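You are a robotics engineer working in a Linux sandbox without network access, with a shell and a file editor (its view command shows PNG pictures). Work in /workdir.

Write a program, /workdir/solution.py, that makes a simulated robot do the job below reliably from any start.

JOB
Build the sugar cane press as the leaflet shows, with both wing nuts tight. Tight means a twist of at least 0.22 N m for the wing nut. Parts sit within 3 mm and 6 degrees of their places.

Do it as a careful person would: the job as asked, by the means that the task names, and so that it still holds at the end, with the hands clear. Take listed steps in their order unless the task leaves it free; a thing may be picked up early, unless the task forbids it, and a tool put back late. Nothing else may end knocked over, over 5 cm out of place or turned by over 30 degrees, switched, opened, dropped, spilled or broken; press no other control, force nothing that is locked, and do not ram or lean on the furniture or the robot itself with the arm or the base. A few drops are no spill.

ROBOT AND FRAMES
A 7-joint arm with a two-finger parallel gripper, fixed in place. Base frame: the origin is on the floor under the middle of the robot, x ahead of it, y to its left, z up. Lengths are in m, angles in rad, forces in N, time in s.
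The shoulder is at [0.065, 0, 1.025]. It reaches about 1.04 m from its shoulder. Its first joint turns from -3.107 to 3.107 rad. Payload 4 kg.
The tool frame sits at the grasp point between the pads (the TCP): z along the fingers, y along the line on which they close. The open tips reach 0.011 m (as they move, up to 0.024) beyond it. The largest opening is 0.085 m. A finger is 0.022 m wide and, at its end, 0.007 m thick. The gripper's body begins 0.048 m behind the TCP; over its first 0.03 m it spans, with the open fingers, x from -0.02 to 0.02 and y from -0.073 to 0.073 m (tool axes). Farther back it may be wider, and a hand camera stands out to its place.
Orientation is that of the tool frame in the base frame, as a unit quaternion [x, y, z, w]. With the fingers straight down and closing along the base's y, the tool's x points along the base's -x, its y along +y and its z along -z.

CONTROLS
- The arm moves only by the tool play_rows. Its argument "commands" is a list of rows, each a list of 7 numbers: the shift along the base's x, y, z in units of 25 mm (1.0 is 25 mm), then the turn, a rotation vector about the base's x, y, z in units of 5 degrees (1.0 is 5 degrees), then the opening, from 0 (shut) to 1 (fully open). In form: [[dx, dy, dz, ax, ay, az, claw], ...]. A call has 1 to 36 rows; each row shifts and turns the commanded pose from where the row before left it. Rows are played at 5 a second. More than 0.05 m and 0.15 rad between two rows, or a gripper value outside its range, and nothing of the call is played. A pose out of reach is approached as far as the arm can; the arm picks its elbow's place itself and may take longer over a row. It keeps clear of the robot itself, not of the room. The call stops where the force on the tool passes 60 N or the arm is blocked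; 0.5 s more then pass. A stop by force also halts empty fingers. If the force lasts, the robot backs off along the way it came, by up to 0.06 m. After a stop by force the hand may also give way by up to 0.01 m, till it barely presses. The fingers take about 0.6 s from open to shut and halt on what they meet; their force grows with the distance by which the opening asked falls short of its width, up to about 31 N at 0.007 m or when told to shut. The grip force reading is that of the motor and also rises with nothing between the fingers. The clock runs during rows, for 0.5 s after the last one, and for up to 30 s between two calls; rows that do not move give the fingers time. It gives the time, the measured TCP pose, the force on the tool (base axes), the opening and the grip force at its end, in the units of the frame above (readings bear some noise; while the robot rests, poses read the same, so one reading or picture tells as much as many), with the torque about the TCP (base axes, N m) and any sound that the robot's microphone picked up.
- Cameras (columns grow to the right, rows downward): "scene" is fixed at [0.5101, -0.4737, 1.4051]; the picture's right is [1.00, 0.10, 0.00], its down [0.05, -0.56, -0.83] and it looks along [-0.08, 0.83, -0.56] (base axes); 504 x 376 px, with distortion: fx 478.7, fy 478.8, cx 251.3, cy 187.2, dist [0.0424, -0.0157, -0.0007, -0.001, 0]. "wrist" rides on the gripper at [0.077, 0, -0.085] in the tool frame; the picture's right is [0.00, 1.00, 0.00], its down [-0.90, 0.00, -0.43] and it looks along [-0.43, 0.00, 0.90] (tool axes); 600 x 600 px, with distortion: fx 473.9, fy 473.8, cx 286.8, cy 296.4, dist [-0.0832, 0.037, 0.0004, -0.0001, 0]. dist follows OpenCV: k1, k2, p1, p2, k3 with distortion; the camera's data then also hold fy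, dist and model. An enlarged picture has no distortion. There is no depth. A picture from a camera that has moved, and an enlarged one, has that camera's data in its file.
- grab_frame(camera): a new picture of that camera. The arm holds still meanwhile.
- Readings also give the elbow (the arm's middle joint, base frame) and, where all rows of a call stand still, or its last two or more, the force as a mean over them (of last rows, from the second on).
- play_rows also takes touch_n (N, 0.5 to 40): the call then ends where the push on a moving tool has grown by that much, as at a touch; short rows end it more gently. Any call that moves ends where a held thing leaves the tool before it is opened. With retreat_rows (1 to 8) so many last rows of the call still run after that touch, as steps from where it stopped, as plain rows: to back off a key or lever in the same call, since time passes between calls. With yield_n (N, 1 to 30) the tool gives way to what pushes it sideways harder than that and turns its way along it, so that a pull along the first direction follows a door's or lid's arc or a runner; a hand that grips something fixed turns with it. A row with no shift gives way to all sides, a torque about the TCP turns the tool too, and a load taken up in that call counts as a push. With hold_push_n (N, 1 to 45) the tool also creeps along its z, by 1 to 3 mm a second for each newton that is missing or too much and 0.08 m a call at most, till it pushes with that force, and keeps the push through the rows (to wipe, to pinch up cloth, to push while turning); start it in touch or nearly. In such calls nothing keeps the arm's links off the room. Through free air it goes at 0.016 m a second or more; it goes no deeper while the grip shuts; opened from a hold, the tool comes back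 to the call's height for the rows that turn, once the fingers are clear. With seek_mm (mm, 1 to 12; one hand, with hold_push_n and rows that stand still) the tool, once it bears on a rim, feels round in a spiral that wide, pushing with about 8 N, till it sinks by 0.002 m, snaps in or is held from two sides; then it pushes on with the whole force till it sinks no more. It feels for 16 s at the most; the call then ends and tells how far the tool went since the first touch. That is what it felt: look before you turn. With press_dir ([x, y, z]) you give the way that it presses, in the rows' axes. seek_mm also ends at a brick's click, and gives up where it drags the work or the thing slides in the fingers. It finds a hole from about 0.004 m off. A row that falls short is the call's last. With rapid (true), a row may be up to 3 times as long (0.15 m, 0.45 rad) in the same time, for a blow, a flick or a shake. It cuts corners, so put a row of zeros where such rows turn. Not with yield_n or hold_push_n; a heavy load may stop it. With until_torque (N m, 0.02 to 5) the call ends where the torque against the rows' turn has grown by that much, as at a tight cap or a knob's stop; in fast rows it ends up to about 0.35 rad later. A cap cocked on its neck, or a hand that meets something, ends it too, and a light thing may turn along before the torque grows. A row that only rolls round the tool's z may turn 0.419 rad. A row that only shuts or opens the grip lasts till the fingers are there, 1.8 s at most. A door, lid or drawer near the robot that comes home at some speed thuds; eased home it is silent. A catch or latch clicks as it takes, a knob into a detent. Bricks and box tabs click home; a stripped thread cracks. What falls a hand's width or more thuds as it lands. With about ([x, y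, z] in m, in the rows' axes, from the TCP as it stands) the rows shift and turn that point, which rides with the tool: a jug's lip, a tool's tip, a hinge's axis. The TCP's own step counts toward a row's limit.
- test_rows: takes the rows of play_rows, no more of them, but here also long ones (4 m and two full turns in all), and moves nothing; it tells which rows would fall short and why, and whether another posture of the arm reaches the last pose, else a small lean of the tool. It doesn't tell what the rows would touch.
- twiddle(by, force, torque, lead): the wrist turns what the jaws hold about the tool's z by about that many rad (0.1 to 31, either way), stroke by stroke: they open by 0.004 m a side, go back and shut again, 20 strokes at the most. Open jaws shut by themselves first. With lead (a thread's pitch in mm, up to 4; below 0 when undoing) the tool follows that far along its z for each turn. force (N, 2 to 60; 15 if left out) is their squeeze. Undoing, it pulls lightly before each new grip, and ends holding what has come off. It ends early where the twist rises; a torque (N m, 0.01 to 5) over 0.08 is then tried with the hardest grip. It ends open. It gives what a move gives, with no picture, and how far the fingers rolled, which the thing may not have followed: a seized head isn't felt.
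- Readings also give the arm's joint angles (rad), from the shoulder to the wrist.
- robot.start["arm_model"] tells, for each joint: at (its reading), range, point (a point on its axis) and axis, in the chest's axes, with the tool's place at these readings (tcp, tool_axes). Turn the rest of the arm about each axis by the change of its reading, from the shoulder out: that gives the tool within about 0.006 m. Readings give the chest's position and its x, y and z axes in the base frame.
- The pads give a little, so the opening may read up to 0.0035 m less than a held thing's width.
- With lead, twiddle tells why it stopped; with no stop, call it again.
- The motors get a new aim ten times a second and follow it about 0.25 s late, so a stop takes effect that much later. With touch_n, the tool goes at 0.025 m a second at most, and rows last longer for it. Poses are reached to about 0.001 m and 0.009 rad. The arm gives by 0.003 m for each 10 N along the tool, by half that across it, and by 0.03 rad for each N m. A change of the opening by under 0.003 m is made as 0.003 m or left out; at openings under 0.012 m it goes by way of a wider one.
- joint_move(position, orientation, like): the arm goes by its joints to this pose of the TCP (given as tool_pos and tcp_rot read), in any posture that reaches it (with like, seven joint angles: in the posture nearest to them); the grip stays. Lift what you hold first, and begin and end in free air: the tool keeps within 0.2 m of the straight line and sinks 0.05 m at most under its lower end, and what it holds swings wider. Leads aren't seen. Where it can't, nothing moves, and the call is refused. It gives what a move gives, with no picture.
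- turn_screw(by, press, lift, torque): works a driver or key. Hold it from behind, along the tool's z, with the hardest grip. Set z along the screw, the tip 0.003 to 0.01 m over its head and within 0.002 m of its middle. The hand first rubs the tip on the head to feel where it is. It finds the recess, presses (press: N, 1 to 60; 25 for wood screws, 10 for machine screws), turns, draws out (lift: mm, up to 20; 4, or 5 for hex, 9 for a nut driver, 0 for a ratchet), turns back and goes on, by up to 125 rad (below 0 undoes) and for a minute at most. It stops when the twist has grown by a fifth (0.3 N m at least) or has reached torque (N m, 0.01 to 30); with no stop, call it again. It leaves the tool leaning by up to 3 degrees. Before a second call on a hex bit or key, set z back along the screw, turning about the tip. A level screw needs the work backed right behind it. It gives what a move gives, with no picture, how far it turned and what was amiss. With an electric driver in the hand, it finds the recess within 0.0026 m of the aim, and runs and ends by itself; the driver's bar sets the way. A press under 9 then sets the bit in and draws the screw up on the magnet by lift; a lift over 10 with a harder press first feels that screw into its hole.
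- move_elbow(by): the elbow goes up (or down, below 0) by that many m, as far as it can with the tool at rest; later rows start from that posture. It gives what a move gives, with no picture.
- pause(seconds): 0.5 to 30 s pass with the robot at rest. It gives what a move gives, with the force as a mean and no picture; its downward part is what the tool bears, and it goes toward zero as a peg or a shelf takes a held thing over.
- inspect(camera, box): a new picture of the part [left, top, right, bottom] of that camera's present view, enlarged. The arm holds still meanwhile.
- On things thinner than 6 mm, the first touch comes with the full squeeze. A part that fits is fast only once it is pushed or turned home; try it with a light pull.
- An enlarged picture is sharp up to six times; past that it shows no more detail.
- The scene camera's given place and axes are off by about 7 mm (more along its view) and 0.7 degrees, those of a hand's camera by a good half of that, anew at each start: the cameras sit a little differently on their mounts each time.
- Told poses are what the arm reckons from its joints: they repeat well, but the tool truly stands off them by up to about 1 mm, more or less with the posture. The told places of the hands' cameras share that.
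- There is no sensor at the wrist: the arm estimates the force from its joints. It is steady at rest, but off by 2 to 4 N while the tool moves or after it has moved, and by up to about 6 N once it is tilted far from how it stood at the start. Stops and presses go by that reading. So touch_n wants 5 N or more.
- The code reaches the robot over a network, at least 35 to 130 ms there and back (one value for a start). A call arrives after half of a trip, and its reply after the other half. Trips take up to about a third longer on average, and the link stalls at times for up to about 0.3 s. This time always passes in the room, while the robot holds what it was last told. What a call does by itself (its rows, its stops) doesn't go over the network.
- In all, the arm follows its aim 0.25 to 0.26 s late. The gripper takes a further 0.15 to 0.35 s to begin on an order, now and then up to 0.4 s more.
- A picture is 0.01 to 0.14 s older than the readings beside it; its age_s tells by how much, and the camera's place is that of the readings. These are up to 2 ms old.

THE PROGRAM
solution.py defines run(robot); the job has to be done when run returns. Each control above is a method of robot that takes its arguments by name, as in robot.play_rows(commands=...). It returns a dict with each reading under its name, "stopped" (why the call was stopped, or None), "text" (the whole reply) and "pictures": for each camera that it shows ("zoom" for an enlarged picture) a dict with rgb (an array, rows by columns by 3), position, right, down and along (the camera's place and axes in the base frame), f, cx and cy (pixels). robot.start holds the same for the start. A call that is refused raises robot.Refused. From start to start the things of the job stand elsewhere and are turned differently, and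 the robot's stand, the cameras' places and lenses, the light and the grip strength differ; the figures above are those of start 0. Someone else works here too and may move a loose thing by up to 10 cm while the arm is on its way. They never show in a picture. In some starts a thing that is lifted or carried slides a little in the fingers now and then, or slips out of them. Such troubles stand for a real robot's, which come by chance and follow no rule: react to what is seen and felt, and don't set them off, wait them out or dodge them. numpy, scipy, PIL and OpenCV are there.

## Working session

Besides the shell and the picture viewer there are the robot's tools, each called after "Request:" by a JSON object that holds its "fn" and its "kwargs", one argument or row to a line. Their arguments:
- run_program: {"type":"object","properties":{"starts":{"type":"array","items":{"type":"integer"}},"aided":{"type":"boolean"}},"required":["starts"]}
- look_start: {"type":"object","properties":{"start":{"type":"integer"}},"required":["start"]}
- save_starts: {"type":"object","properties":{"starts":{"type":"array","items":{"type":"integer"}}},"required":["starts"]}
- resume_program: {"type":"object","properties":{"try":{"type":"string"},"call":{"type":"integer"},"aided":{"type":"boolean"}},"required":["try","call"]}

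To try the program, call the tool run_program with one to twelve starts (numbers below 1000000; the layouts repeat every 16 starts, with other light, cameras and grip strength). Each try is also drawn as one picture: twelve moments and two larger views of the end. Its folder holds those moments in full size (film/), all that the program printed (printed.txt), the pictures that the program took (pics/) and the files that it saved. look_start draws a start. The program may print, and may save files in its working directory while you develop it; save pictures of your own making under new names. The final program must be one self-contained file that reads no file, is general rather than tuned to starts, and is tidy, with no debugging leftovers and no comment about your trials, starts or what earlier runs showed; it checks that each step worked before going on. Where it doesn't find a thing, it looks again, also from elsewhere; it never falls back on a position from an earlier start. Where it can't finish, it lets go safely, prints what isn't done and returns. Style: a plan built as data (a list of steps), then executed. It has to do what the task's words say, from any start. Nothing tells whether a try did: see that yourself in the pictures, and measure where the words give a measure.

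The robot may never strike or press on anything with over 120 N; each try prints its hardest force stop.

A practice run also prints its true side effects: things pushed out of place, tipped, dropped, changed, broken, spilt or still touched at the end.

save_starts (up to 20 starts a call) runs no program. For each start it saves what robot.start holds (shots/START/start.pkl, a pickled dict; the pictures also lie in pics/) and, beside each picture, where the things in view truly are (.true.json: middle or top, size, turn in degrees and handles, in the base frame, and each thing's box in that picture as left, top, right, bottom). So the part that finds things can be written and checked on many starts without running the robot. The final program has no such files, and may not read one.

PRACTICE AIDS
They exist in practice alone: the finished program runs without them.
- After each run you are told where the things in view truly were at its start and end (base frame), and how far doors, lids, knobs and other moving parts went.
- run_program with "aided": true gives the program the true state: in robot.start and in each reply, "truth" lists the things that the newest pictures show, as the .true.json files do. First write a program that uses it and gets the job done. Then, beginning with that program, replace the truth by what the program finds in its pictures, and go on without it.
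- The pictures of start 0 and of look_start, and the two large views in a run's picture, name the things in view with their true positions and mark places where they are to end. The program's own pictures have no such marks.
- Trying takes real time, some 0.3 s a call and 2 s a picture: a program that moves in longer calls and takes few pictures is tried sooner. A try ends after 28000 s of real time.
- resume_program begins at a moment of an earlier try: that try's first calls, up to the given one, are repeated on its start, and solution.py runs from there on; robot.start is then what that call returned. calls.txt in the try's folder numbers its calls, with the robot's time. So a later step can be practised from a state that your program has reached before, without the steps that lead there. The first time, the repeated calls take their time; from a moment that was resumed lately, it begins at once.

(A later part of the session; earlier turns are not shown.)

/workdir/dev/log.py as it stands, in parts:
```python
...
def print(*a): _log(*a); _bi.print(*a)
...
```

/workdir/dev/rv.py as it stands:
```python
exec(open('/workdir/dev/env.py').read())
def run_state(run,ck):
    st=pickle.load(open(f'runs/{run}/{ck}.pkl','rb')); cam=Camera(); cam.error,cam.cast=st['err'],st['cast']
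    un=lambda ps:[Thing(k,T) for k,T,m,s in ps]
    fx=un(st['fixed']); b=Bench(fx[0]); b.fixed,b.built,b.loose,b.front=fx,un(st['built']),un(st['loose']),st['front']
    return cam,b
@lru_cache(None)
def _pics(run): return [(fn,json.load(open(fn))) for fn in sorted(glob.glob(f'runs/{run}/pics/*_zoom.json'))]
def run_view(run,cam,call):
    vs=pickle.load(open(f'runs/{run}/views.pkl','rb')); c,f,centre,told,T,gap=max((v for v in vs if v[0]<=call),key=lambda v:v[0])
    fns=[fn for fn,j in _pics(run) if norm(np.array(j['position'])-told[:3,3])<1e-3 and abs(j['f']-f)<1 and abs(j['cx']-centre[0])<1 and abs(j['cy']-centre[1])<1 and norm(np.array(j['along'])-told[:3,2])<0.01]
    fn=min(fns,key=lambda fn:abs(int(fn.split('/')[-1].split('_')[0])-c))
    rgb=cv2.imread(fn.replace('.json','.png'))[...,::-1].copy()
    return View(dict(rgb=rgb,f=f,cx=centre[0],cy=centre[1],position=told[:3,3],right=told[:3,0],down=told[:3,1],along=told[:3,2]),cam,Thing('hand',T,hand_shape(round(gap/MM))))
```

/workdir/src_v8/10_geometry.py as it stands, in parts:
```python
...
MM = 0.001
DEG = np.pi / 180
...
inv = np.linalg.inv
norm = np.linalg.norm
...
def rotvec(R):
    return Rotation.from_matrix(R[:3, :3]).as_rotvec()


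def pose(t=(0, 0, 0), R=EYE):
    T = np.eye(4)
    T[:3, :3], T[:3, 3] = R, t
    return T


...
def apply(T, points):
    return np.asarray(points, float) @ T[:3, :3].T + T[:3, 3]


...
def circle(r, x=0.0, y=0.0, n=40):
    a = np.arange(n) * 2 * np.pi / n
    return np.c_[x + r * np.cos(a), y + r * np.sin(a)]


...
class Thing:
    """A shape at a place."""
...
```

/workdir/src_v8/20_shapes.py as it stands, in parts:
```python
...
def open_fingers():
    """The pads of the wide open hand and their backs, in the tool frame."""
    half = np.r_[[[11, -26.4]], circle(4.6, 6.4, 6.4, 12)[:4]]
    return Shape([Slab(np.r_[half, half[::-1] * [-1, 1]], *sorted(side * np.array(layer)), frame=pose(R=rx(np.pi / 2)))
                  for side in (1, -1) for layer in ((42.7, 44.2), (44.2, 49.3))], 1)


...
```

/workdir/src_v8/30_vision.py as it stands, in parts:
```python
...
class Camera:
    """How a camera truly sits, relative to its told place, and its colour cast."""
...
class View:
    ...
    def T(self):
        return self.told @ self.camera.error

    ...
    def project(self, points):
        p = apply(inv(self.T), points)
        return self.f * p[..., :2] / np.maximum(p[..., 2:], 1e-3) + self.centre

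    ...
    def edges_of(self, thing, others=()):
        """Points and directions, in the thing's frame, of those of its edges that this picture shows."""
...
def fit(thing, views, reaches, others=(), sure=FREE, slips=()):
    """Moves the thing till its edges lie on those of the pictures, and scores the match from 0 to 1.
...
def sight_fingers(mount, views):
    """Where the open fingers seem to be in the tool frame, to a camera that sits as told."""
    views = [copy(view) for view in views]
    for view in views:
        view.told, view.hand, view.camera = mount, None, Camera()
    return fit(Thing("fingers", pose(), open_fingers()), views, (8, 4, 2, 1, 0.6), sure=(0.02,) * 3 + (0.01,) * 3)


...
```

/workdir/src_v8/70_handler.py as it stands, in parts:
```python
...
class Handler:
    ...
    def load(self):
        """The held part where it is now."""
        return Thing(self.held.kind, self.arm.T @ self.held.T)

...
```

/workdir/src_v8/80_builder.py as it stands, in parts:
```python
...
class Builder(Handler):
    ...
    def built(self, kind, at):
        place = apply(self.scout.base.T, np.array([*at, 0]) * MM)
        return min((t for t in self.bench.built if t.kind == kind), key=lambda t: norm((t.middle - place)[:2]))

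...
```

```bash
cd /workdir && sed -n '/^class Camera/,$p' src/30_vision.py; grep -n "stopped on\|stop: [a-z]" runs/077_start85/log.txt | tail -8 | cut -c1-260
```

```text
class Camera:
    """How a camera truly sits, relative to its told place, and its colour cast."""

    def __init__(self):
        self.error, self.cast = pose(), np.zeros(2)

    def balance(self, view):
        red, blue, _ = chroma(view.rgb)
        green = np.maximum(red, blue) < -0.07
        if green.mean() > 0.05:
            self.cast = np.array([np.median(red[green]), np.median(blue[green])]) - BOARD_CHROMA


class View:
    """One picture without distortion, and the hand as it stood in it."""

    def __init__(self, picture, camera, hand=None):
        self.rgb, self.camera, self.hand = picture["rgb"], camera, hand
        self.f, self.centre = picture["f"], np.array([picture["cx"], picture["cy"]])
        axes = Rotation.from_matrix(np.c_[picture["right"], picture["down"], picture["along"]])
        self.told = pose(picture["position"], axes.as_matrix())
        self.levels = {}

    @property
    def T(self):
        return self.told @ self.camera.error

    @property
    def eye(self):
        return self.T[:3, 3]

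    @cached_property
    def colours(self):
        red, blue = np.array(chroma(self.rgb)[:2]) - self.camera.cast[:, None, None]
        tests = [(blue < -0.55) & (-blue > 2.3 * red + 0.1) & (red > -0.2), (red > 0.2) & (blue > -0.45 * red),
                 (red > 0.08) & (blue < -0.12), (red < -0.25) & (blue < -0.07), np.maximum(red, blue) < -0.07]
        return np.select(tests, [BRASS, RED, WOOD, GREEN, GREENISH], GREY).astype(np.uint8)

    def covered(self, pixels, things, z):
        """Which of these pixels show one of the things, none of which lies under height z."""
        points, hit = self.on_plane(pixels, z), np.zeros(len(pixels), bool)
        for thing in things:
            hit[~hit] = thing.hides(points[~hit], self.eye)
        return hit

    def project(self, points):
        p = apply(inv(self.T), points)
        return self.f * p[..., :2] / np.maximum(p[..., 2:], 1e-3) + self.centre

    def on_plane(self, pixels, z):
        T = self.T
        flat = (np.asarray(pixels, float) - self.centre) / self.f
        ray = flat @ T[:3, :2].T + T[:3, 2]
        return T[:3, 3] + ray * (z - T[2, 3]) / np.minimum(ray[..., 2:], -1e-3)

    def shows(self, pixels, margin=3):
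        return ((pixels > margin) & (pixels < np.array(self.rgb.shape[1::-1]) - 1 - margin)).all(-1)

    def pixel_size(self, point):
        return max(apply(inv(self.T), point)[2], 0.02) / self.f

    def slopes(self, shrink):
        """The picture's colour slopes along x and y at about that coarseness, and the coarseness used."""
        shrink = 2 ** (max(0, round(2 * np.log2(shrink))) / 2)
        if shrink not in self.levels:
            image = np.log(self.rgb.astype(np.float32) + 25)
            image = cv2.GaussianBlur(image, (0, 0), max(1.0, 0.8 * shrink))
            image = cv2.warpAffine(image, np.eye(2, 3) / shrink, [int(n / shrink) for n in image.shape[1::-1]])
            self.levels[shrink] = [cv2.Sobel(image, -1, *d, scale=1 / 8) for d in ((1, 0), (0, 1))]
        return *self.levels[shrink], shrink

    def edges_of(self, thing, others=()):
        """Points and directions, in the thing's frame, of those of its edges that this picture shows."""
        eye = self.eye
        own_eye = apply(inv(thing.T), eye)
        p, t = thing.shape.lines(own_eye)
        keep = self.shows(self.project(apply(thing.T, p))) & (np.abs((t * unit(p - own_eye)).sum(1)) < 0.94)
        for other in [thing, self.hand, *others]:
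            if other is not None and keep.any():
                keep[keep] = ~other.hides(apply(thing.T, p[keep]), eye)
        return p[keep], t[keep]

    def normals(self, points, tangents):
        pixels = self.project(points)
        along = unit(self.project(points + 0.1 * MM * tangents) - pixels)
        return pixels, np.c_[-along[:, 1], along[:, 0]]


def edge_strength(gx, gy, nx, ny):
    """From 0 to 1: how clear an edge across the direction (nx, ny) is."""
    across, along = norm(gx * nx + gy * ny, axis=-1), norm(gy * nx - gx * ny, axis=-1)
    clear = np.maximum(across - 1.3 * along - 0.004, 0)
    return clear / (clear + 0.025), across


class Trace:
    """The edges that a picture has near the edges of a thing."""
    STEPS = np.arange(-9, 9.1, 0.5)

    def __init__(self, view, thing, reach, others):
        self.view, self.thing = view, thing
        self.points, tangents = view.edges_of(thing, others)
        gx, gy, self.shrink = view.slopes(reach / 7 / view.pixel_size(thing.middle))
        self.pixels, self.normal = view.normals(apply(thing.T, self.points), tangents @ thing.T[:3, :3].T)
        if len(self.points):
            line = (self.pixels[:, None] / self.shrink + self.STEPS[:, None] * self.normal[:, None]).astype(np.float32)
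            gx, gy = (cv2.remap(g, line, None, cv2.INTER_LINEAR) for g in (gx, gy))
            strength, s = edge_strength(gx, gy, self.normal[:, :1, None], self.normal[:, 1:, None])
            before, here, after = s[:, :-2], s[:, 1:-1], s[:, 2:]
            self.strength = strength[:, 1:-1] * ((here >= before) & (here > after))
            self.offset = self.STEPS[1:-1] + 0.25 * (after - before) / np.maximum(2 * here - before - after, 1e-9)

    def match(self, spread):
        """For each point: the distance to its best edge, that edge's weight, and the distance's slope."""
        T = self.view.T
        p = apply(inv(T) @ self.thing.T, self.points)
        flat = p[:, :2] / p[:, 2:]
        moved = ((self.view.f * flat + self.view.centre - self.pixels) * self.normal).sum(1) / self.shrink
        gaps = self.offset - moved[:, None]
        weights = self.strength * np.exp(-0.5 * np.minimum((gaps / spread) ** 2, 50))
        rows, best = np.arange(len(p)), weights.argmax(1)
        slope = np.c_[self.normal, -(self.normal * flat).sum(1)] * self.view.f / self.shrink / p[:, 2:]
        return gaps[rows, best], weights[rows, best], slope @ T[:3, :3].T


FREE = (0.02, 0.02, 0.02, 0.5, 0.5, 0.5)
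LEVEL = (0.02, 0.02, 0.02, 1e-5, 1e-5, 0.5)
SINGLE_VIEW = (0.02, 0.02, 1e-5, 0.5, 0.5, 0.5)
STEADY = (0.02, 0.02, 1e-6, 0.02, 0.02, 0.5)
HELD = (0.25 * MM, 0.25 * MM, 0.25 * MM, 0.01, 0.01, 0.02)
SEATED = (0.02, 0.02, 1e-6, 0.01, 0.01, 0.5)
ON_STUD = (0.2 * MM, 0.2 * MM, 0.02, 1e-3, 1e-3, 0.5)
RESTING = (0.02, 0.02, 1e-6, 1e-5, 1e-5, 0.5)


def fit(thing, views, reaches, others=(), sure=FREE, slips=()):
    """Moves the thing till its edges lie on those of the pictures, and scores the match from 0 to 1.

    reaches: how far off it may be in each round, in mm; sure: how far its shift and turn may stray;
    slips: further ways in which it may have moved, each a shift and a turn.
    """
    start = Thing(thing.kind, thing.T, thing.shape)
    stiffness = inv(np.diag(np.square(sure)) + sum(np.outer(slip, slip) for slip in slips))
    for reach in reaches:
        traces = [t for t in (Trace(v, thing, reach * MM, others) for v in views) if len(t.points)]
        for spread in (5, 3.5, 2.5, 1.8, 1.3, 1.0):
            H, g = stiffness.copy(), stiffness @ np.r_[start.middle - thing.middle, rotvec(start.T @ inv(thing.T))]
            for trace in traces:
                gap, weight, push = trace.match(spread)
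                J = np.c_[push, np.cross(apply(thing.T, trace.points) - thing.middle, push)]
                H += (J.T * weight) @ J / spread ** 2
                g += J.T @ (weight * gap) / spread ** 2
            H += 1e-3 * np.trace((H - stiffness)[:3, :3]) * np.diag(np.repeat([1, thing.shape.radius ** 2], 3))
            if thing.shape.folds == 0:
                H[3:, 3:] += 1e12 * np.outer(thing.T[:3, 2], thing.T[:3, 2])
            step = np.linalg.solve(H, g)
            thing.T = shifted(turned(thing.T, rot(step[3:]), thing.middle), step[:3])
    thing.score = np.concatenate([np.zeros(10)] + [t.match(1.2)[1] for t in traces]).mean()
    return thing


def sight_fingers(mount, views):
    """Where the open fingers seem to be in the tool frame, to a camera that sits as told."""
    views = [copy(view) for view in views]
    for view in views:
        view.told, view.hand, view.camera = mount, None, Camera()
    return fit(Thing("fingers", pose(), open_fingers()), views, (8, 4, 2, 1, 0.6), sure=(0.02,) * 3 + (0.01,) * 3)


def calibrate(camera, mount, fingers, thing, views):
    """Finds the camera's true seat from the fingers and from pictures of one level thing, which it puts where they agree."""
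    cross, clear = np.r_[EYE[:2], -EYE[:2]], fingers.score > 0.5
    camera.error = inv(mount) @ inv(fingers.T) @ mount if clear else pose()
    fit(thing, views, (14, 7, 3), sure=LEVEL)
    seen = [(v.told, inv(v.T) @ fit(Thing(thing.kind, thing.T), [v], (6, 3, 1.5)).T) for v in views]
    marks, tips = thing.shape.middle + thing.shape.radius / 2 * cross, 0.06 * cross
    level = pose(thing.T[:3, 3], rz(yaw_of(thing.T)))

    def poses(x):
        return pose(x[:3], rot(x[3:6])), level @ pose(x[6:9], rz(x[9]))

    def misfit(x):
        error, T = poses(x)
        gaps = [(apply(told @ error @ own, marks) - apply(T, marks)).ravel() / (1 * MM) for told, own in seen]
        gaps.append(clear * (apply(mount @ error @ inv(mount) @ fingers.T, tips) - tips).ravel() / (0.3 * MM))
        return np.concatenate(gaps + [x[:3] / (5 * MM), x[3:6] / (0.3 * DEG)])

    camera.error, thing.T = poses(least_squares(misfit, np.zeros(10), loss="soft_l1", x_scale=0.01).x)


258:[1288s c1305]    trouble: the hand was stopped on its way
259:To fit the right roller: the hand was stopped on its way.
289:[1395s c1403]    call play_rows stop: stopped in row 1: the arm was blocked (arm near the robot's body); the commanded pose is n F [-2.   0.3  0.3] gap 85.1 q3 -0.91 
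290:[1395s c1403]    trouble: the hand was stopped on its way
291:To fit the right roller: the hand was stopped on its way.
325:[1512s c1511]    call play_rows stop: stopped in row 1: the arm was blocked (arm near the robot's body); the commanded pose is n F [-3.1  0.5 -0.2] gap 85.1 q3 -0.92 
326:[1512s c1511]    trouble: the hand was stopped on its way
327:To fit the right roller: the hand was stopped on its way.
```

```bash
cd /workdir && cat dev/env.py; head -24 runs/077_start94/calls.txt | tr '\n' ';'; cat > dev/c2.py <<'EOF'
exec(open('/workdir/dev/rv.py').read())
np.set_printoptions(precision=1,suppress=True,linewidth=200)
run=sys.argv[1]; ck=min(int(f.split('ck')[-1][:-4]) for f in glob.glob(f'runs/{run}/ck*.pkl'))
cam,b=run_state(run,f'ck{ck}'); st=pickle.load(open(f'runs/{run}/ck{ck}.pkl','rb')); mount=st['arm']['mount']
vs=[v for v in pickle.load(open(f'runs/{run}/views.pkl','rb')) if v[0]<=ck]
print([(v[0],round(v[1])) for v in vs])
views=[run_view(run,cam,v[0]) for v in vs]
whole=[v for v in views if v.f==views[0].f]; rb=[v for v in views if v.f!=views[0].f][-5:]
f=sight_fingers(mount,whole[1:5]); print('fingers',f.score,f.T[:3,3]*1000,rotvec(f.T)/DEG*10)
base=b.built[0]; ims=[]
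for v in rb:
    t=fit(Thing('base',base.T),[v],(6,3,1.5)); d=inv(base.T)@t.T; print(round(t.score,2),d[:3,3]*1000,rotvec(d)/DEG)
    im=v.rgb.copy(); p,_=v.edges_of(t)
    for u in v.project(apply(t.T,p)): cv2.circle(im,tuple(np.round(u*16).astype(int)),16,(0,255,255),-1,cv2.LINE_AA,4)
    ims.append(cv2.resize(im,(500,500)))
while len(ims)<6: ims.append(ims[0]*0)
cv2.imwrite('/tmp/m.png',np.vstack([np.hstack(ims[:3]),np.hstack(ims[3:])])[...,::-1])
EOF
python3 dev/c2.py 077_start94
```

```text
import glob as _g
for _f in sorted(_g.glob('/workdir/src/*.py'))+['/workdir/dev/tools.py']: exec(compile(open(_f).read(),_f,'exec'))
1 3.1 s joint_move;2 7.6 s play_rows;3 8.4 s play_rows;4 8.5 s inspect;5 8.6 s inspect;6 13.4 s joint_move;7 13.4 s inspect;8 13.6 s inspect;9 17.5 s play_rows;10 17.5 s inspect;11 20.6 s play_rows;12 22.1 s joint_move;13 24.5 s play_rows;14 24.6 s inspect;15 27.6 s play_rows;16 27.7 s inspect;17 30.7 s play_rows;18 30.8 s inspect;19 33.8 s play_rows;20 33.8 s inspect;21 36.8 s play_rows;22 36.9 s inspect;23 42.9 s play_rows;24 43.0 s inspect;[(4, 452), (5, 452), (7, 452), (8, 603), (10, 452), (14, 617), (16, 613), (18, 616), (20, 615), (22, 614)]
fingers 0.41405016689894775 [ 7.4  0.8 -4.6] [-1.1 -0.1  3.5]
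0.58 [ 4.4 -4.8 -1. ] [-1.2  0.5  0.2]
0.67 [ 0.4 -0.   0.9] [ 0.2 -0.1 -0.2]
0.67 [-0.3 -1.4  1.8] [-0.   0.8 -0. ]
0.64 [0.  0.9 0.9] [ 0.6 -0.1 -0.1]
0.62 [-1.4 -1.3  1.7] [0.5 0.6 0.2]
```

View /tmp/m.png

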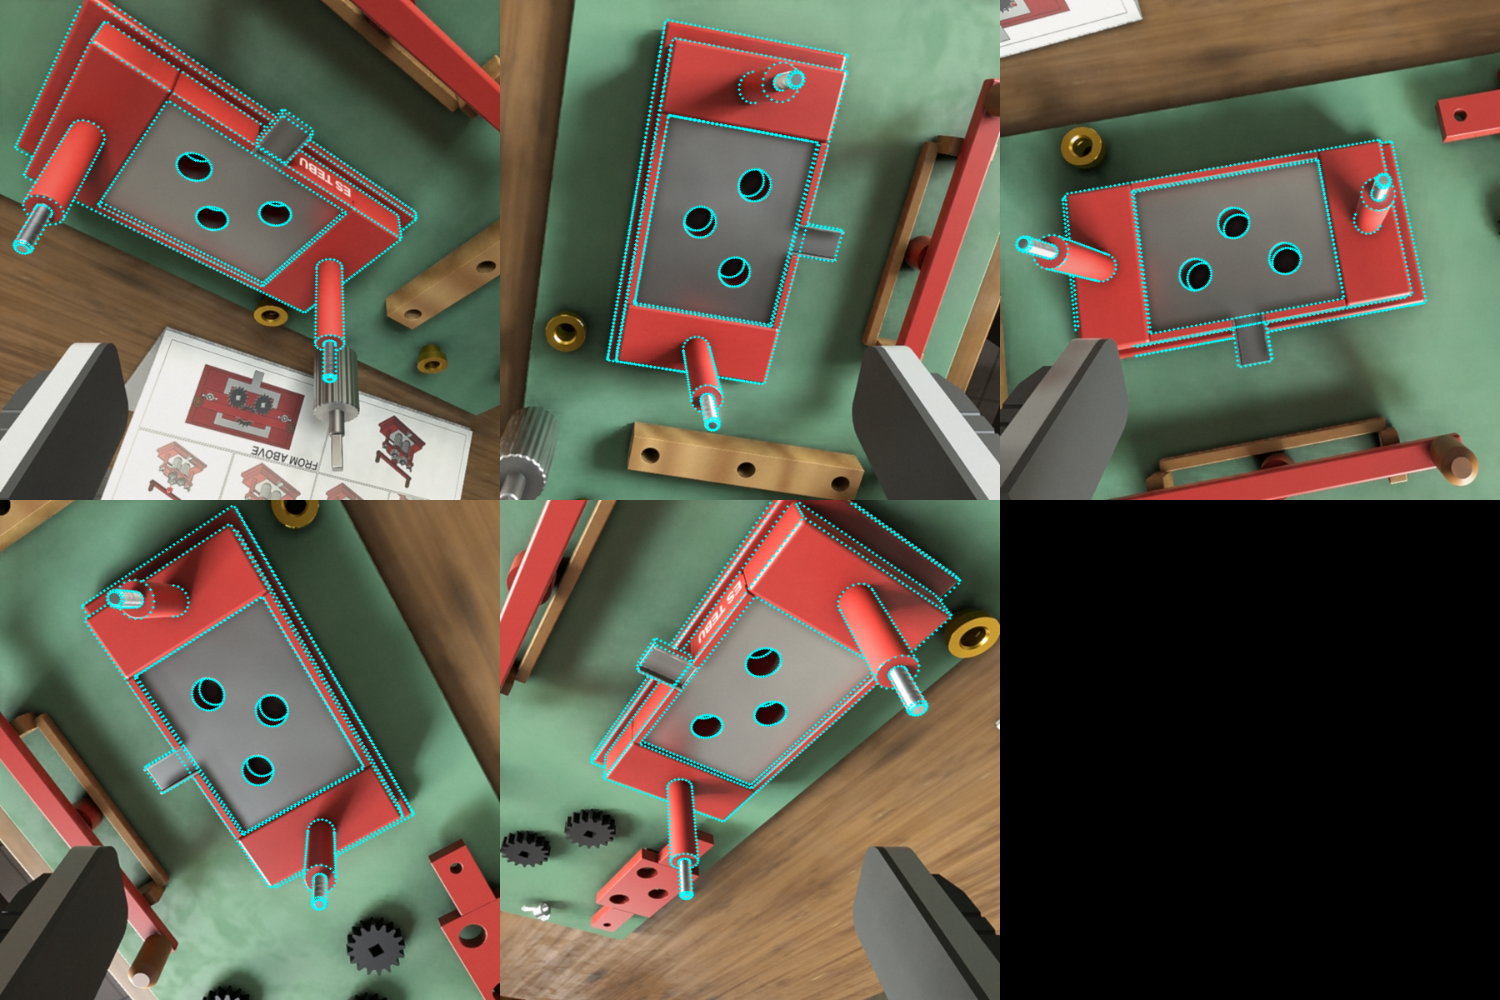

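```bash
cd /workdir && nproc && cat > dev/c3.py <<'EOF'
exec(open('/workdir/dev/rv.py').read())
import time
from multiprocessing import Pool
np.set_printoptions(precision=1,suppress=True,linewidth=200)
def load(run):
    ck=min(int(f.split('ck')[-1][:-4]) for f in glob.glob(f'runs/{run}/ck*.pkl'))
    cam,b=run_state(run,f'ck{ck}'); mount=pickle.load(open(f'runs/{run}/ck{ck}.pkl','rb'))['arm']['mount']
    vs=[v for v in pickle.load(open(f'runs/{run}/views.pkl','rb')) if v[0]<=ck]
    views=[run_view(run,cam,v[0]) for v in vs]
    whole=[v for v in views if abs(v.f-views[0].f)<0.01]; rb=[v for v in views if abs(v.f-views[0].f)>0.01][-5:]
    return cam,b,mount,whole[1:5],rb
def one(run):
    cv2.setNumThreads(1)
    try: cam,b,mount,whole,rb=load(run)
    except Exception as e: return f'{run} {e!r}'
    t=time.time(); f=sight_fingers(mount,whole); t=time.time()-t
    views=[copy(v) for v in whole]
    for v in views: v.told,v.hand,v.camera=mount,None,Camera()
    sh=open_fingers(); out=[]
    for s in product((-5,0,5),repeat=3):
        g=fit(Thing('fingers',pose(np.array(s)*MM),sh),views,(6,3,1.5,0.8,0.6),sure=(0.02,)*3+(0.01,)*3); out.append(g)
    best=max(out,key=lambda g:g.score); n=sum(norm(g.middle-best.middle)<0.7*MM for g in out)
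    other=max([g.score for g in out if norm(g.middle-best.middle)>1.5*MM],default=0)
    return f'{run} old {f.score:.2f} {f.T[:3,3]*1000} {t:.1f}s | best {best.score:.2f} {best.T[:3,3]*1000} {rotvec(best.T)/DEG*10} n {n} next {other:.2f}'
if __name__=='__main__':
    runs=[d[5:] for d in sorted(glob.glob('runs/07[0147]_*'))]
    with Pool(4) as p:
        for l in p.imap(one,runs): print(l,flush=True)
EOF
OMP_NUM_THREADS=1 timeout 570 python3 dev/c3.py
```

```text
2
070_start54 old 0.74 [ 3.7 -2.6 -1.9] 0.3s | best 0.75 [ 3.7 -2.6 -1.9] [-2.2 -0.1  1. ] n 11 next 0.44
070_start55 old 0.79 [-0.9  2.  -6. ] 0.2s | best 0.79 [-0.9  2.  -6. ] [-0.1 -2.5 -0.2] n 11 next 0.54
070_start58 old 0.72 [-2.7  0.5  0.2] 0.3s | best 0.72 [-2.7  0.5  0.2] [ 2.1 -1.5  0.1] n 7 next 0.42
070_start65 old 0.72 [-1.5  1.4  1.3] 0.2s | best 0.72 [-1.5  1.4  1.3] [ 1.  -0.4 -0.9] n 8 next 0.44
070_start66 old 0.75 [-1.7 -0.2 -2.6] 0.4s | best 0.75 [-1.7 -0.2 -2.6] [-2.9  1.7  2.6] n 12 next 0.41
070_start67 old 0.72 [-2.4  0.9  4.1] 0.4s | best 0.72 [-2.4  0.9  4.1] [ 1.4 -1.4  1.9] n 9 next 0.46
070_start69 old 0.70 [-1.7  0.   1.7] 0.4s | best 0.70 [-1.7  0.   1.7] [-0.7  4.3 -1.2] n 8 next 0.43
070_start70 old 0.74 [ 1.2 -4.7 -3. ] 0.4s | best 0.74 [ 1.2 -4.7 -3. ] [-2.3  0.6 -1.3] n 10 next 0.54
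070_start71 old 0.71 [-5.  -0.3  3.3] 0.3s | best 0.71 [-5.  -0.3  3.3] [1.  2.9 1.8] n 5 next 0.45
070_start72 old 0.68 [ 1.7 -2.5  2.3] 0.2s | best 0.68 [ 1.7 -2.5  2.4] [ 0.8 -1.1  4.8] n 11 next 0.48
070_start73 old 0.75 [2.6 3.  1.3] 0.4s | best 0.75 [2.6 3.  1.3] [ 1.5  2.3 -1.1] n 11 next 0.49
070_start74 old 0.72 [-2.5 -4.3 -3.1] 0.4s | best 0.72 [-2.5 -4.3 -3.1] [ 1.2 -2.6 -2.7] n 7 next 0.48
071_start75 old 0.76 [ 0.5 -2.3 -4. ] 0.3s | best 0.76 [ 0.5 -2.3 -4. ] [-1.8 -4.4  4.9] n 15 next 0.41
071_start77 old 0.75 [-0.   3.7 -5.6] 0.2s | best 0.75 [-0.   3.7 -5.6] [ 1.  -3.1  0.9] n 13 next 0.41
071_start78 old 0.72 [-3.2  0.5  4.2] 0.4s | best 0.72 [-3.2  0.5  4.2] [-1.  -0.9  0.2] n 6 next 0.48
071_start79 old 0.70 [0.4 2.1 5.1] 0.4s | best 0.70 [0.4 2.1 5.1] [-5.4  0.3 -0.5] n 9 next 0.49
071_start80 old 0.69 [-2.1  0.5  2.8] 0.3s | best 0.69 [-2.1  0.5  2.8] [ 3.4  0.3 -3.4] n 7 next 0.44
071_start81 old 0.74 [ 5.8  2.3 -2.6] 0.3s | best 0.74 [ 5.8  2.3 -2.6] [ 0.2 -3.3  0.1] n 9 next 0.49
071_start82 old 0.72 [ 1.1 -2.5 -2. ] 0.3s | best 0.72 [ 1.1 -2.5 -2. ] [-3.1  4.  -2.5] n 14 next 0.39
071_start83 old 0.75 [ 2.  -3.5 -6. ] 0.4s | best 0.75 [ 2.  -3.5 -6. ] [ 1.1  6.  -0.8] n 12 next 0.57
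071_start84 old 0.73 [ 4.9  1.6 -6.9] 0.4s | best 0.73 [ 4.9  1.6 -6.9] [-0.8  0.3  3.1] n 8 next 0.53
071_start88 old 0.73 [-0.5  0.5  8.4] 0.4s | best 0.73 [-0.5  0.5  8.4] [-2.1  3.1 -1.9] n 9 next 0.38
071_start89 old 0.73 [ 3.  -0.4  3.5] 0.3s | best 0.74 [ 3.  -0.4  3.5] [2.2 1.5 2.3] n 10 next 0.45
071_start92 old 0.76 [-2.6 -0.8 -4.2] 0.4s | best 0.76 [-2.6 -0.8 -4.2] [ 1.4 -0.6  3.3] n 10 next 0.44
074_start54 ValueError('min() iterable argument is empty')
074_start55 ValueError('min() iterable argument is empty')
074_start65 ValueError('min() iterable argument is empty')
074_start66 ValueError('min() iterable argument is empty')
074_start69 ValueError('min() iterable argument is empty')
074_start72 ValueError('min() iterable argument is empty')
074_start73 ValueError('min() iterable argument is empty')
074_start79 ValueError('min() iterable argument is empty')
077_start85 old 0.73 [-0.6 -0.8  1.6] 0.5s | best 0.73 [-0.6 -0.8  1.6] [1.  1.6 0.1] n 6 next 0.49
077_start86 old 0.75 [0.7 4.4 0.1] 0.3s | best 0.75 [0.7 4.4 0.1] [-5.2  1.9  1.2] n 10 next 0.40
077_start87 old 0.79 [ 6.1 -0.5 -4.4] 0.3s | best 0.79 [ 6.1 -0.5 -4.4] [ 0.7  5.3 -2.1] n 12 next 0.59
077_start90 old 0.70 [ 1.6 -1.  -0.3] 0.4s | best 0.70 [ 1.6 -1.  -0.3] [-4.  -1.9 -7.5] n 11 next 0.41
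077_start91 old 0.77 [-2.3 -2.1 -4.9] 0.4s | best 0.77 [-2.3 -2.1 -4.9] [ 3.6 -5.9 -1.4] n 9 next 0.55
077_start93 old 0.75 [-1.9 -3.  -2. ] 0.5s | best 0.75 [-1.9 -3.  -2. ] [4.2 3.2 3.7] n 11 next 0.43
077_start94 old 0.41 [ 7.4  0.8 -4.6] 0.5s | best 0.79 [  7.4   0.8 -11.9] [0.7 0.3 2.6] n 1 next 0.59
077_start95 old 0.78 [  0.7  -1.9 -10.6] 0.5s | best 0.78 [  0.7  -1.9 -10.6] [ 0.   1.7 -0.2] n 4 next 0.60
077_start96 old 0.76 [ 7.5  1.2 -3.7] 0.4s | best 0.76 [ 7.5  1.2 -3.7] [-2.7  1.7  2. ] n 7 next 0.45
077_start97 old 0.75 [ 4.7  1.6 -2.5] 0.4s | best 0.75 [ 4.7  1.6 -2.5] [-2.1  2.6 -2.4] n 10 next 0.52
077_start98 old 0.70 [ 0.4  0.9 -3. ] 0.4s | best 0.70 [ 0.4  0.9 -3. ] [ 0.6 -1.8  1.6] n 14 next 0.50
077_start99 old 0.69 [-1.1 -5.6  3.3] 0.4s | best 0.69 [-1.1 -5.6  3.3] [-0.1  1.   3.9] n 8 next 0.42
```

```bash
cd /workdir && sed -n 262,292p runs/077_start85/log.txt | cut -c1-230; grep -l "arm was blocked" runs/0[5-7]*/log.txt; grep -c "arm was blocked" runs/077_start85/log.txt; grep -h "arm was blocked" runs/077_start85/log.txt | cut -c1-20,150-260
```

```text
[1290s c1307]    SHORT [  3.6   0.9 -10.3] [ 2.   0.8 -0.9  0.8  0.8  2.   2.5]
[1291s c1308]    call play_rows stop:  F [-3.1  1.8 -1. ] gap 85.1 q3 -0.89 ["out of reach, approached as far as the arm can: row 1 (row 1: the arm would meet the robot's body; short by 0.017 m and 0.0 rad)"]
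[1291s c1308]    SHORT [ 11.2   3.3 -32.9] [ 2.   0.8 -0.9  0.8  0.8  2.   2.5]
[1305s c1315]    in place: None
[1378s c1367]    call play_rows stop:  F [-4.3  1.  -0.2] gap 85.1 q3 -0.37 ["out of reach, approached as far as the arm can: row 5 (row 5: the arm would meet the robot's body; short by 0.027 m and 0.035 rad)"]
[1378s c1368]    trouble: the robot refused to joint_move (it found no way there; nothing moved)
[1378s c1369]    call play_rows stop:  F [-4.2  1.4 -0.3] gap 85.1 q3 -0.37 ["out of reach, approached as far as the arm can: row 1 (row 1: the arm would meet the robot's body; short by 0.007 m and 0.087 rad)"]
[1378s c1370]    trouble: the robot refused to joint_move (it found no way there; nothing moved)
[1379s c1371]    call play_rows stop:  F [-4.3  1.4 -0.2] gap 85.1 q3 -0.37 ["out of reach, approached as far as the arm can: row 1 (row 1: the arm would meet the robot's body; short by 0.008 m and 0.105 rad)"]
[1379s c1372]    trouble: the robot refused to joint_move (it found no way there; nothing moved)
[1380s c1373]    call play_rows stop:  F [-4.3  1.4 -0.1] gap 85.1 q3 -0.37 ["out of reach, approached as far as the arm can: row 1 (row 1: the arm would meet the robot's body; short by 0.008 m and 0.105 rad)"]
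[1380s c1374]    trouble: the robot refused to joint_move (it found no way there; nothing moved)
[1381s c1375]    call play_rows stop:  F [-4.3  1.3 -0.1] gap 85.1 q3 -0.37 ["out of reach, approached as far as the arm can: row 1 (row 1: the arm would meet the robot's body; short by 0.008 m and 0.105 rad)"]
[1381s c1376]    trouble: the robot refused to joint_move (it found no way there; nothing moved)
[1381s c1376]    NOT ARRIVED [-176.7  568.5   27.9] [ 1.9  0.7 -0.4  0.9  0.6  2.   2.2]
[1388s c1391]    trouble: the robot refused to joint_move (it found no way there; nothing moved)
[1389s c1392]    call play_rows stop:  F [-2.7 -0.1 -0.3] gap 85.1 q3 -0.79 ["out of reach, approached as far as the arm can: row 2 (row 2: the arm would meet the robot's body; short by 0.019 m and 0.0 rad)"]
[1389s c1393]    trouble: the robot refused to joint_move (it found no way there; nothing moved)
[1390s c1394]    call play_rows stop:  F [-3.  -0.3 -0.2] gap 85.1 q3 -0.82 ["out of reach, approached as far as the arm can: row 2 (row 2: the arm would meet the robot's body; short by 0.004 m and 0.017 rad)"]
[1390s c1395]    trouble: the robot refused to joint_move (it found no way there; nothing moved)
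[1392s c1396]    call play_rows stop:  F [-2.6  0.7  0.4] gap 85.1 q3 -0.87 ["out of reach, approached as far as the arm can: row 3 (row 3: the arm would meet the robot's body; short by 0.006 m and 0.017 rad)"]
[1392s c1397]    trouble: the robot refused to joint_move (it found no way there; nothing moved)
[1393s c1398]    call play_rows stop:  F [-1.9  0.8  0.5] gap 85.1 q3 -0.87 ["out of reach, approached as far as the arm can: row 2 (row 2: the arm would meet the robot's body; short by 0.005 m and 0.017 rad)"]
[1393s c1399]    trouble: the robot refused to joint_move (it found no way there; nothing moved)
[1394s c1400]    call play_rows stop:  F [-1.6 -0.2  1. ] gap 85.1 q3 -0.91 ["out of reach, approached as far as the arm can: row 2 (row 2: the arm would meet the robot's body; short by 0.005 m and 0.017 rad)"]
[1394s c1401]    trouble: the robot refused to joint_move (it found no way there; nothing moved)
[1394s c1401]    NOT ARRIVED [-605.3  953.9    5.4] [ 2.   0.8 -0.9  0.8  0.9  2.   2.4]
[1395s c1403]    call play_rows stop: stopped in row 1: the arm was blocked (arm near the robot's body); the commanded pose is n F [-2.   0.3  0.3] gap 85.1 q3 -0.91 
[1395s c1403]    trouble: the hand was stopped on its way
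To fit the right roller: the hand was stopped on its way.
[1395s c1403] !! recover
runs/077_start85/log.txt
5
[1073s c1104]    calap 85.1 q3 -0.84 ["out of reach, approached as far as the arm can: row 3 (row 3: the arm would meet the robot's
[1183s c1209]    calap 85.1 q3 -0.86 
[1288s c1305]    calap 85.1 q3 -0.89 
[1395s c1403]    calap 85.1 q3 -0.91 
[1512s c1511]    calap 85.1 q3 -0.92 
```

```bash
cd /workdir && awk '/== fit the turning bar/{f=1} f' runs/077_start97/log.txt | grep -vE "guarded|track_base" | cut -c1-170 | head -42
```

```text
[1200s c877] == fit the turning bar
[1209s c885]   study bar score 0.61 moved 2.2 tilt 0 [  -0.4 -114.5    2.2] yaw 180.0 lean [-0.1  0.2]
[1209s c885]   plan w18.0 play 6.0 lean 0 up None 0.1s
[1214s c887]    reach_round bar 0.68 shift [-1. -0.  0.] turn [ 1.1 -2.1  0.1]
[1221s c893]    load 0.29/0.28 gap 17.9 shift [-0.1  0.   0.4] turn [-0.1 -0.6  0. ]
[1224s c895]    load 0.27/0.28 gap 17.9 shift [-0.  -0.   0.5] turn [-0.  -0.5 -0. ]
[1224s c897]    sight_built gear 0.79 shift [-0.  -1.6  0. ] turn [-0.   0.  -0.6]
[1236s c907]    in place: None
[1236s c907]    trouble: the bar is not seen in its place
To fit the turning bar: the bar is not seen in its place.
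[1236s c907] !! recover
[1243s c913]    in place: None
[1245s c916]   scan +bar[39, 80, 118]t161m0.42
[1259s c923] survey {'bar': 1}
[1266s c928]    call pause stop:  F [ 0.6 -1.6  0. ] gap 85.1 q3 0.04 
[1266s c938]   scan -bar[39, 80, 118]t161m0.42
[1266s c938]    trouble: the bar is not where it was seen
To fit the turning bar: the bar is not where it was seen.
[1266s c938] !! recover
[1277s c945]    in place: None
[1282s c949]   scan +bar[-13, 98, 72]t154m0.38
[1303s c964]   scan -bar[-13, 98, 72]t154m0.38 +bar[57, 53, 122]t161m0.39
[1303s c964]    trouble: the bar is not where it was seen
[1320s c978]   study bar score 0.43 moved 53.5 tilt 20 [  6.2  50.4 122. ] yaw -2.7 lean [-13.6  15.1]
[1320s c978] survey {'bar': 1}
[1330s c984]   study bar score 0.53 moved 17.6 tilt 15 [  4.2  43.4 107.2] yaw 179.8 lean [-14.9   3.5]
[1330s c984]   plan w21.8 play 6.0 lean 8 up 0 3.8s
[1338s c986]    reach_round bar 0.21 shift [-5.2 -0.  -0. ] turn [-1.1  0.2 -0.7]
[1338s c986]    trouble: the bar is not where it was seen
To fit the turning bar: the bar is not where it was seen.
[1338s c986] !! recover
[1346s c992]    in place: None
[1363s c1002] survey {'bar': 1}
[1374s c1015]   study bar score 0.68 moved 31.4 tilt 0 [  1.   60.2 135.9] yaw -179.9 lean [-0. -0.]
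[1374s c1015]   plan w18.0 play 6.0 lean 0 up None 0.1s
[1379s c1017]    reach_round bar 0.65 shift [-0.1 -0.8  0. ] turn [ 1.4 -2.4  0.2]
[1386s c1023]    load 0.22/0.18 gap 17.9 shift [-0.1 -0.2 -0.2] turn [ 0.4  1.  -0. ]
[1388s c1025]    load 0.23/0.25 gap 17.9 shift [-0.  -0.1  0.1] turn [-0.2 -0.4 -0.1]
[1388s c1027]    sight_built gear 0.68 shift [-0.6 -1.8 -0. ] turn [ 0.   0.  -1.7]
[1401s c1037]    placed bar 0.54 fill 0.81 shown 0.54
[1401s c1037]    in place: [ 3.2 -1.8  0. ] yaw -179.9 lean [-0.6  0.7]
The press is built.
```

```bash
cd /workdir; ls; wc -l src/*; cat src/30_vision.py
```

```text
dev
pics
runs
shots
solution.py
src
src_v0
src_v1
src_v2
src_v3
src_v4
src_v5
src_v6
src_v7
src_v8
start0
    14 src/00_head.py
   252 src/10_geometry.py
    89 src/20_shapes.py
   201 src/30_vision.py
   160 src/40_arm.py
   100 src/50_bench.py
   286 src/55_grips.py
   497 src/60_scout.py
   218 src/70_handler.py
   309 src/80_builder.py
  2126 total
# ---------------------------------------------------------------- fitting shapes to pictures
GREY, GREENISH, GREEN, WOOD, RED, BRASS = range(6)
BOARD_CHROMA = (-0.33, -0.19)


def chroma(rgb):
    """Red and blue relative to green, and brightness, all as logarithms."""
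    image = np.log(cv2.GaussianBlur(rgb.astype(np.float32), (0, 0), 1.0) + 6)
    return image[..., 0] - image[..., 1], image[..., 2] - image[..., 1], image.mean(-1)


class Camera:
    """How a camera truly sits, relative to its told place, and its colour cast."""

    def __init__(self):
        self.error, self.cast = pose(), np.zeros(2)

    def balance(self, view):
        red, blue, _ = chroma(view.rgb)
        green = np.maximum(red, blue) < -0.07
        if green.mean() > 0.05:
            self.cast = np.array([np.median(red[green]), np.median(blue[green])]) - BOARD_CHROMA


class View:
    """One picture without distortion, and the hand as it stood in it."""

    def __init__(self, picture, camera, hand=None):
        self.rgb, self.camera, self.hand = picture["rgb"], camera, hand
        self.f, self.centre = picture["f"], np.array([picture["cx"], picture["cy"]])
        axes = Rotation.from_matrix(np.c_[picture["right"], picture["down"], picture["along"]])
        self.told = pose(picture["position"], axes.as_matrix())
        self.levels = {}

    @property
    def T(self):
        return self.told @ self.camera.error

    @property
    def eye(self):
        return self.T[:3, 3]

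    @cached_property
    def colours(self):
        red, blue = np.array(chroma(self.rgb)[:2]) - self.camera.cast[:, None, None]
        tests = [(blue < -0.55) & (-blue > 2.3 * red + 0.1) & (red > -0.2), (red > 0.2) & (blue > -0.45 * red),
                 (red > 0.08) & (blue < -0.12), (red < -0.25) & (blue < -0.07), np.maximum(red, blue) < -0.07]
        return np.select(tests, [BRASS, RED, WOOD, GREEN, GREENISH], GREY).astype(np.uint8)

    def covered(self, pixels, things, z):
        """Which of these pixels show one of the things, none of which lies under height z."""
        points, hit = self.on_plane(pixels, z), np.zeros(len(pixels), bool)
        for thing in things:
            hit[~hit] = thing.hides(points[~hit], self.eye)
        return hit

    def project(self, points):
        p = apply(inv(self.T), points)
        return self.f * p[..., :2] / np.maximum(p[..., 2:], 1e-3) + self.centre

    def on_plane(self, pixels, z):
        T = self.T
        flat = (np.asarray(pixels, float) - self.centre) / self.f
        ray = flat @ T[:3, :2].T + T[:3, 2]
        return T[:3, 3] + ray * (z - T[2, 3]) / np.minimum(ray[..., 2:], -1e-3)

    def shows(self, pixels, margin=3):
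        return ((pixels > margin) & (pixels < np.array(self.rgb.shape[1::-1]) - 1 - margin)).all(-1)

    def pixel_size(self, point):
        return max(apply(inv(self.T), point)[2], 0.02) / self.f

    def slopes(self, shrink):
        """The picture's colour slopes along x and y at about that coarseness, and the coarseness used."""
        shrink = 2 ** (max(0, round(2 * np.log2(shrink))) / 2)
        if shrink not in self.levels:
            image = np.log(self.rgb.astype(np.float32) + 25)
            image = cv2.GaussianBlur(image, (0, 0), max(1.0, 0.8 * shrink))
            image = cv2.warpAffine(image, np.eye(2, 3) / shrink, [int(n / shrink) for n in image.shape[1::-1]])
            self.levels[shrink] = [cv2.Sobel(image, -1, *d, scale=1 / 8) for d in ((1, 0), (0, 1))]
        return *self.levels[shrink], shrink

    def edges_of(self, thing, others=()):
        """Points and directions, in the thing's frame, of those of its edges that this picture shows."""
        eye = self.eye
        own_eye = apply(inv(thing.T), eye)
        p, t = thing.shape.lines(own_eye)
        keep = self.shows(self.project(apply(thing.T, p))) & (np.abs((t * unit(p - own_eye)).sum(1)) < 0.94)
        for other in [thing, self.hand, *others]:
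            if other is not None and keep.any():
                keep[keep] = ~other.hides(apply(thing.T, p[keep]), eye)
        return p[keep], t[keep]

    def normals(self, points, tangents):
        pixels = self.project(points)
        along = unit(self.project(points + 0.1 * MM * tangents) - pixels)
        return pixels, np.c_[-along[:, 1], along[:, 0]]


def edge_strength(gx, gy, nx, ny):
    """From 0 to 1: how clear an edge across the direction (nx, ny) is."""
    across, along = norm(gx * nx + gy * ny, axis=-1), norm(gy * nx - gx * ny, axis=-1)
    clear = np.maximum(across - 1.3 * along - 0.004, 0)
    return clear / (clear + 0.025), across


class Trace:
    """The edges that a picture has near the edges of a thing."""
    STEPS = np.arange(-9, 9.1, 0.5)

    def __init__(self, view, thing, reach, others):
        self.view, self.thing = view, thing
        self.points, tangents = view.edges_of(thing, others)
        gx, gy, self.shrink = view.slopes(reach / 7 / view.pixel_size(thing.middle))
        self.pixels, self.normal = view.normals(apply(thing.T, self.points), tangents @ thing.T[:3, :3].T)
        if len(self.points):
            line = (self.pixels[:, None] / self.shrink + self.STEPS[:, None] * self.normal[:, None]).astype(np.float32)
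            gx, gy = (cv2.remap(g, line, None, cv2.INTER_LINEAR) for g in (gx, gy))
            strength, s = edge_strength(gx, gy, self.normal[:, :1, None], self.normal[:, 1:, None])
            before, here, after = s[:, :-2], s[:, 1:-1], s[:, 2:]
            self.strength = strength[:, 1:-1] * ((here >= before) & (here > after))
            self.offset = self.STEPS[1:-1] + 0.25 * (after - before) / np.maximum(2 * here - before - after, 1e-9)

    def match(self, spread):
        """For each point: the distance to its best edge, that edge's weight, and the distance's slope."""
        T = self.view.T
        p = apply(inv(T) @ self.thing.T, self.points)
        flat = p[:, :2] / p[:, 2:]
        moved = ((self.view.f * flat + self.view.centre - self.pixels) * self.normal).sum(1) / self.shrink
        gaps = self.offset - moved[:, None]
        weights = self.strength * np.exp(-0.5 * np.minimum((gaps / spread) ** 2, 50))
        rows, best = np.arange(len(p)), weights.argmax(1)
        slope = np.c_[self.normal, -(self.normal * flat).sum(1)] * self.view.f / self.shrink / p[:, 2:]
        return gaps[rows, best], weights[rows, best], slope @ T[:3, :3].T


FREE = (0.02, 0.02, 0.02, 0.5, 0.5, 0.5)
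LEVEL = (0.02, 0.02, 0.02, 1e-5, 1e-5, 0.5)
SINGLE_VIEW = (0.02, 0.02, 1e-5, 0.5, 0.5, 0.5)
STEADY = (0.02, 0.02, 1e-6, 0.02, 0.02, 0.5)
HELD = (0.25 * MM, 0.25 * MM, 0.25 * MM, 0.01, 0.01, 0.02)
SEATED = (0.02, 0.02, 1e-6, 0.01, 0.01, 0.5)
ON_STUD = (0.2 * MM, 0.2 * MM, 0.02, 1e-3, 1e-3, 0.5)
RESTING = (0.02, 0.02, 1e-6, 1e-5, 1e-5, 0.5)


def fit(thing, views, reaches, others=(), sure=FREE, slips=()):
    """Moves the thing till its edges lie on those of the pictures, and scores the match from 0 to 1.

    reaches: how far off it may be in each round, in mm; sure: how far its shift and turn may stray;
    slips: further ways in which it may have moved, each a shift and a turn.
    """
    start = Thing(thing.kind, thing.T, thing.shape)
    stiffness = inv(np.diag(np.square(sure)) + sum(np.outer(slip, slip) for slip in slips))
    for reach in reaches:
        traces = [t for t in (Trace(v, thing, reach * MM, others) for v in views) if len(t.points)]
        for spread in (5, 3.5, 2.5, 1.8, 1.3, 1.0):
            H, g = stiffness.copy(), stiffness @ np.r_[start.middle - thing.middle, rotvec(start.T @ inv(thing.T))]
            for trace in traces:
                gap, weight, push = trace.match(spread)
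                J = np.c_[push, np.cross(apply(thing.T, trace.points) - thing.middle, push)]
                H += (J.T * weight) @ J / spread ** 2
                g += J.T @ (weight * gap) / spread ** 2
            H += 1e-3 * np.trace((H - stiffness)[:3, :3]) * np.diag(np.repeat([1, thing.shape.radius ** 2], 3))
            if thing.shape.folds == 0:
                H[3:, 3:] += 1e12 * np.outer(thing.T[:3, 2], thing.T[:3, 2])
            step = np.linalg.solve(H, g)
            thing.T = shifted(turned(thing.T, rot(step[3:]), thing.middle), step[:3])
    thing.score = np.concatenate([np.zeros(10)] + [t.match(1.2)[1] for t in traces]).mean()
    return thing


def sight_fingers(mount, views):
    """Where the open fingers seem to be in the tool frame, to a camera that sits as told."""
    views = [copy(view) for view in views]
    for view in views:
        view.told, view.hand, view.camera = mount, None, Camera()
    return fit(Thing("fingers", pose(), open_fingers()), views, (8, 4, 2, 1, 0.6), sure=(0.02,) * 3 + (0.01,) * 3)


def calibrate(camera, mount, fingers, thing, views):
    """Finds the camera's true seat from the fingers and from pictures of one level thing, which it puts where they agree."""
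    cross, clear = np.r_[EYE[:2], -EYE[:2]], fingers.score > 0.5
    camera.error = inv(mount) @ inv(fingers.T) @ mount if clear else pose()
    fit(thing, views, (14, 7, 3), sure=LEVEL)
    seen = [(v.told, inv(v.T) @ fit(Thing(thing.kind, thing.T), [v], (6, 3, 1.5)).T) for v in views]
    marks, tips = thing.shape.middle + thing.shape.radius / 2 * cross, 0.06 * cross
    level = pose(thing.T[:3, 3], rz(yaw_of(thing.T)))

    def poses(x):
        return pose(x[:3], rot(x[3:6])), level @ pose(x[6:9], rz(x[9]))

    def misfit(x):
        error, T = poses(x)
        gaps = [(apply(told @ error @ own, marks) - apply(T, marks)).ravel() / (1 * MM) for told, own in seen]
        gaps.append(clear * (apply(mount @ error @ inv(mount) @ fingers.T, tips) - tips).ravel() / (0.3 * MM))
        return np.concatenate(gaps + [x[:3] / (5 * MM), x[3:6] / (0.3 * DEG)])

    camera.error, thing.T = poses(least_squares(misfit, np.zeros(10), loss="soft_l1", x_scale=0.01).x)
```

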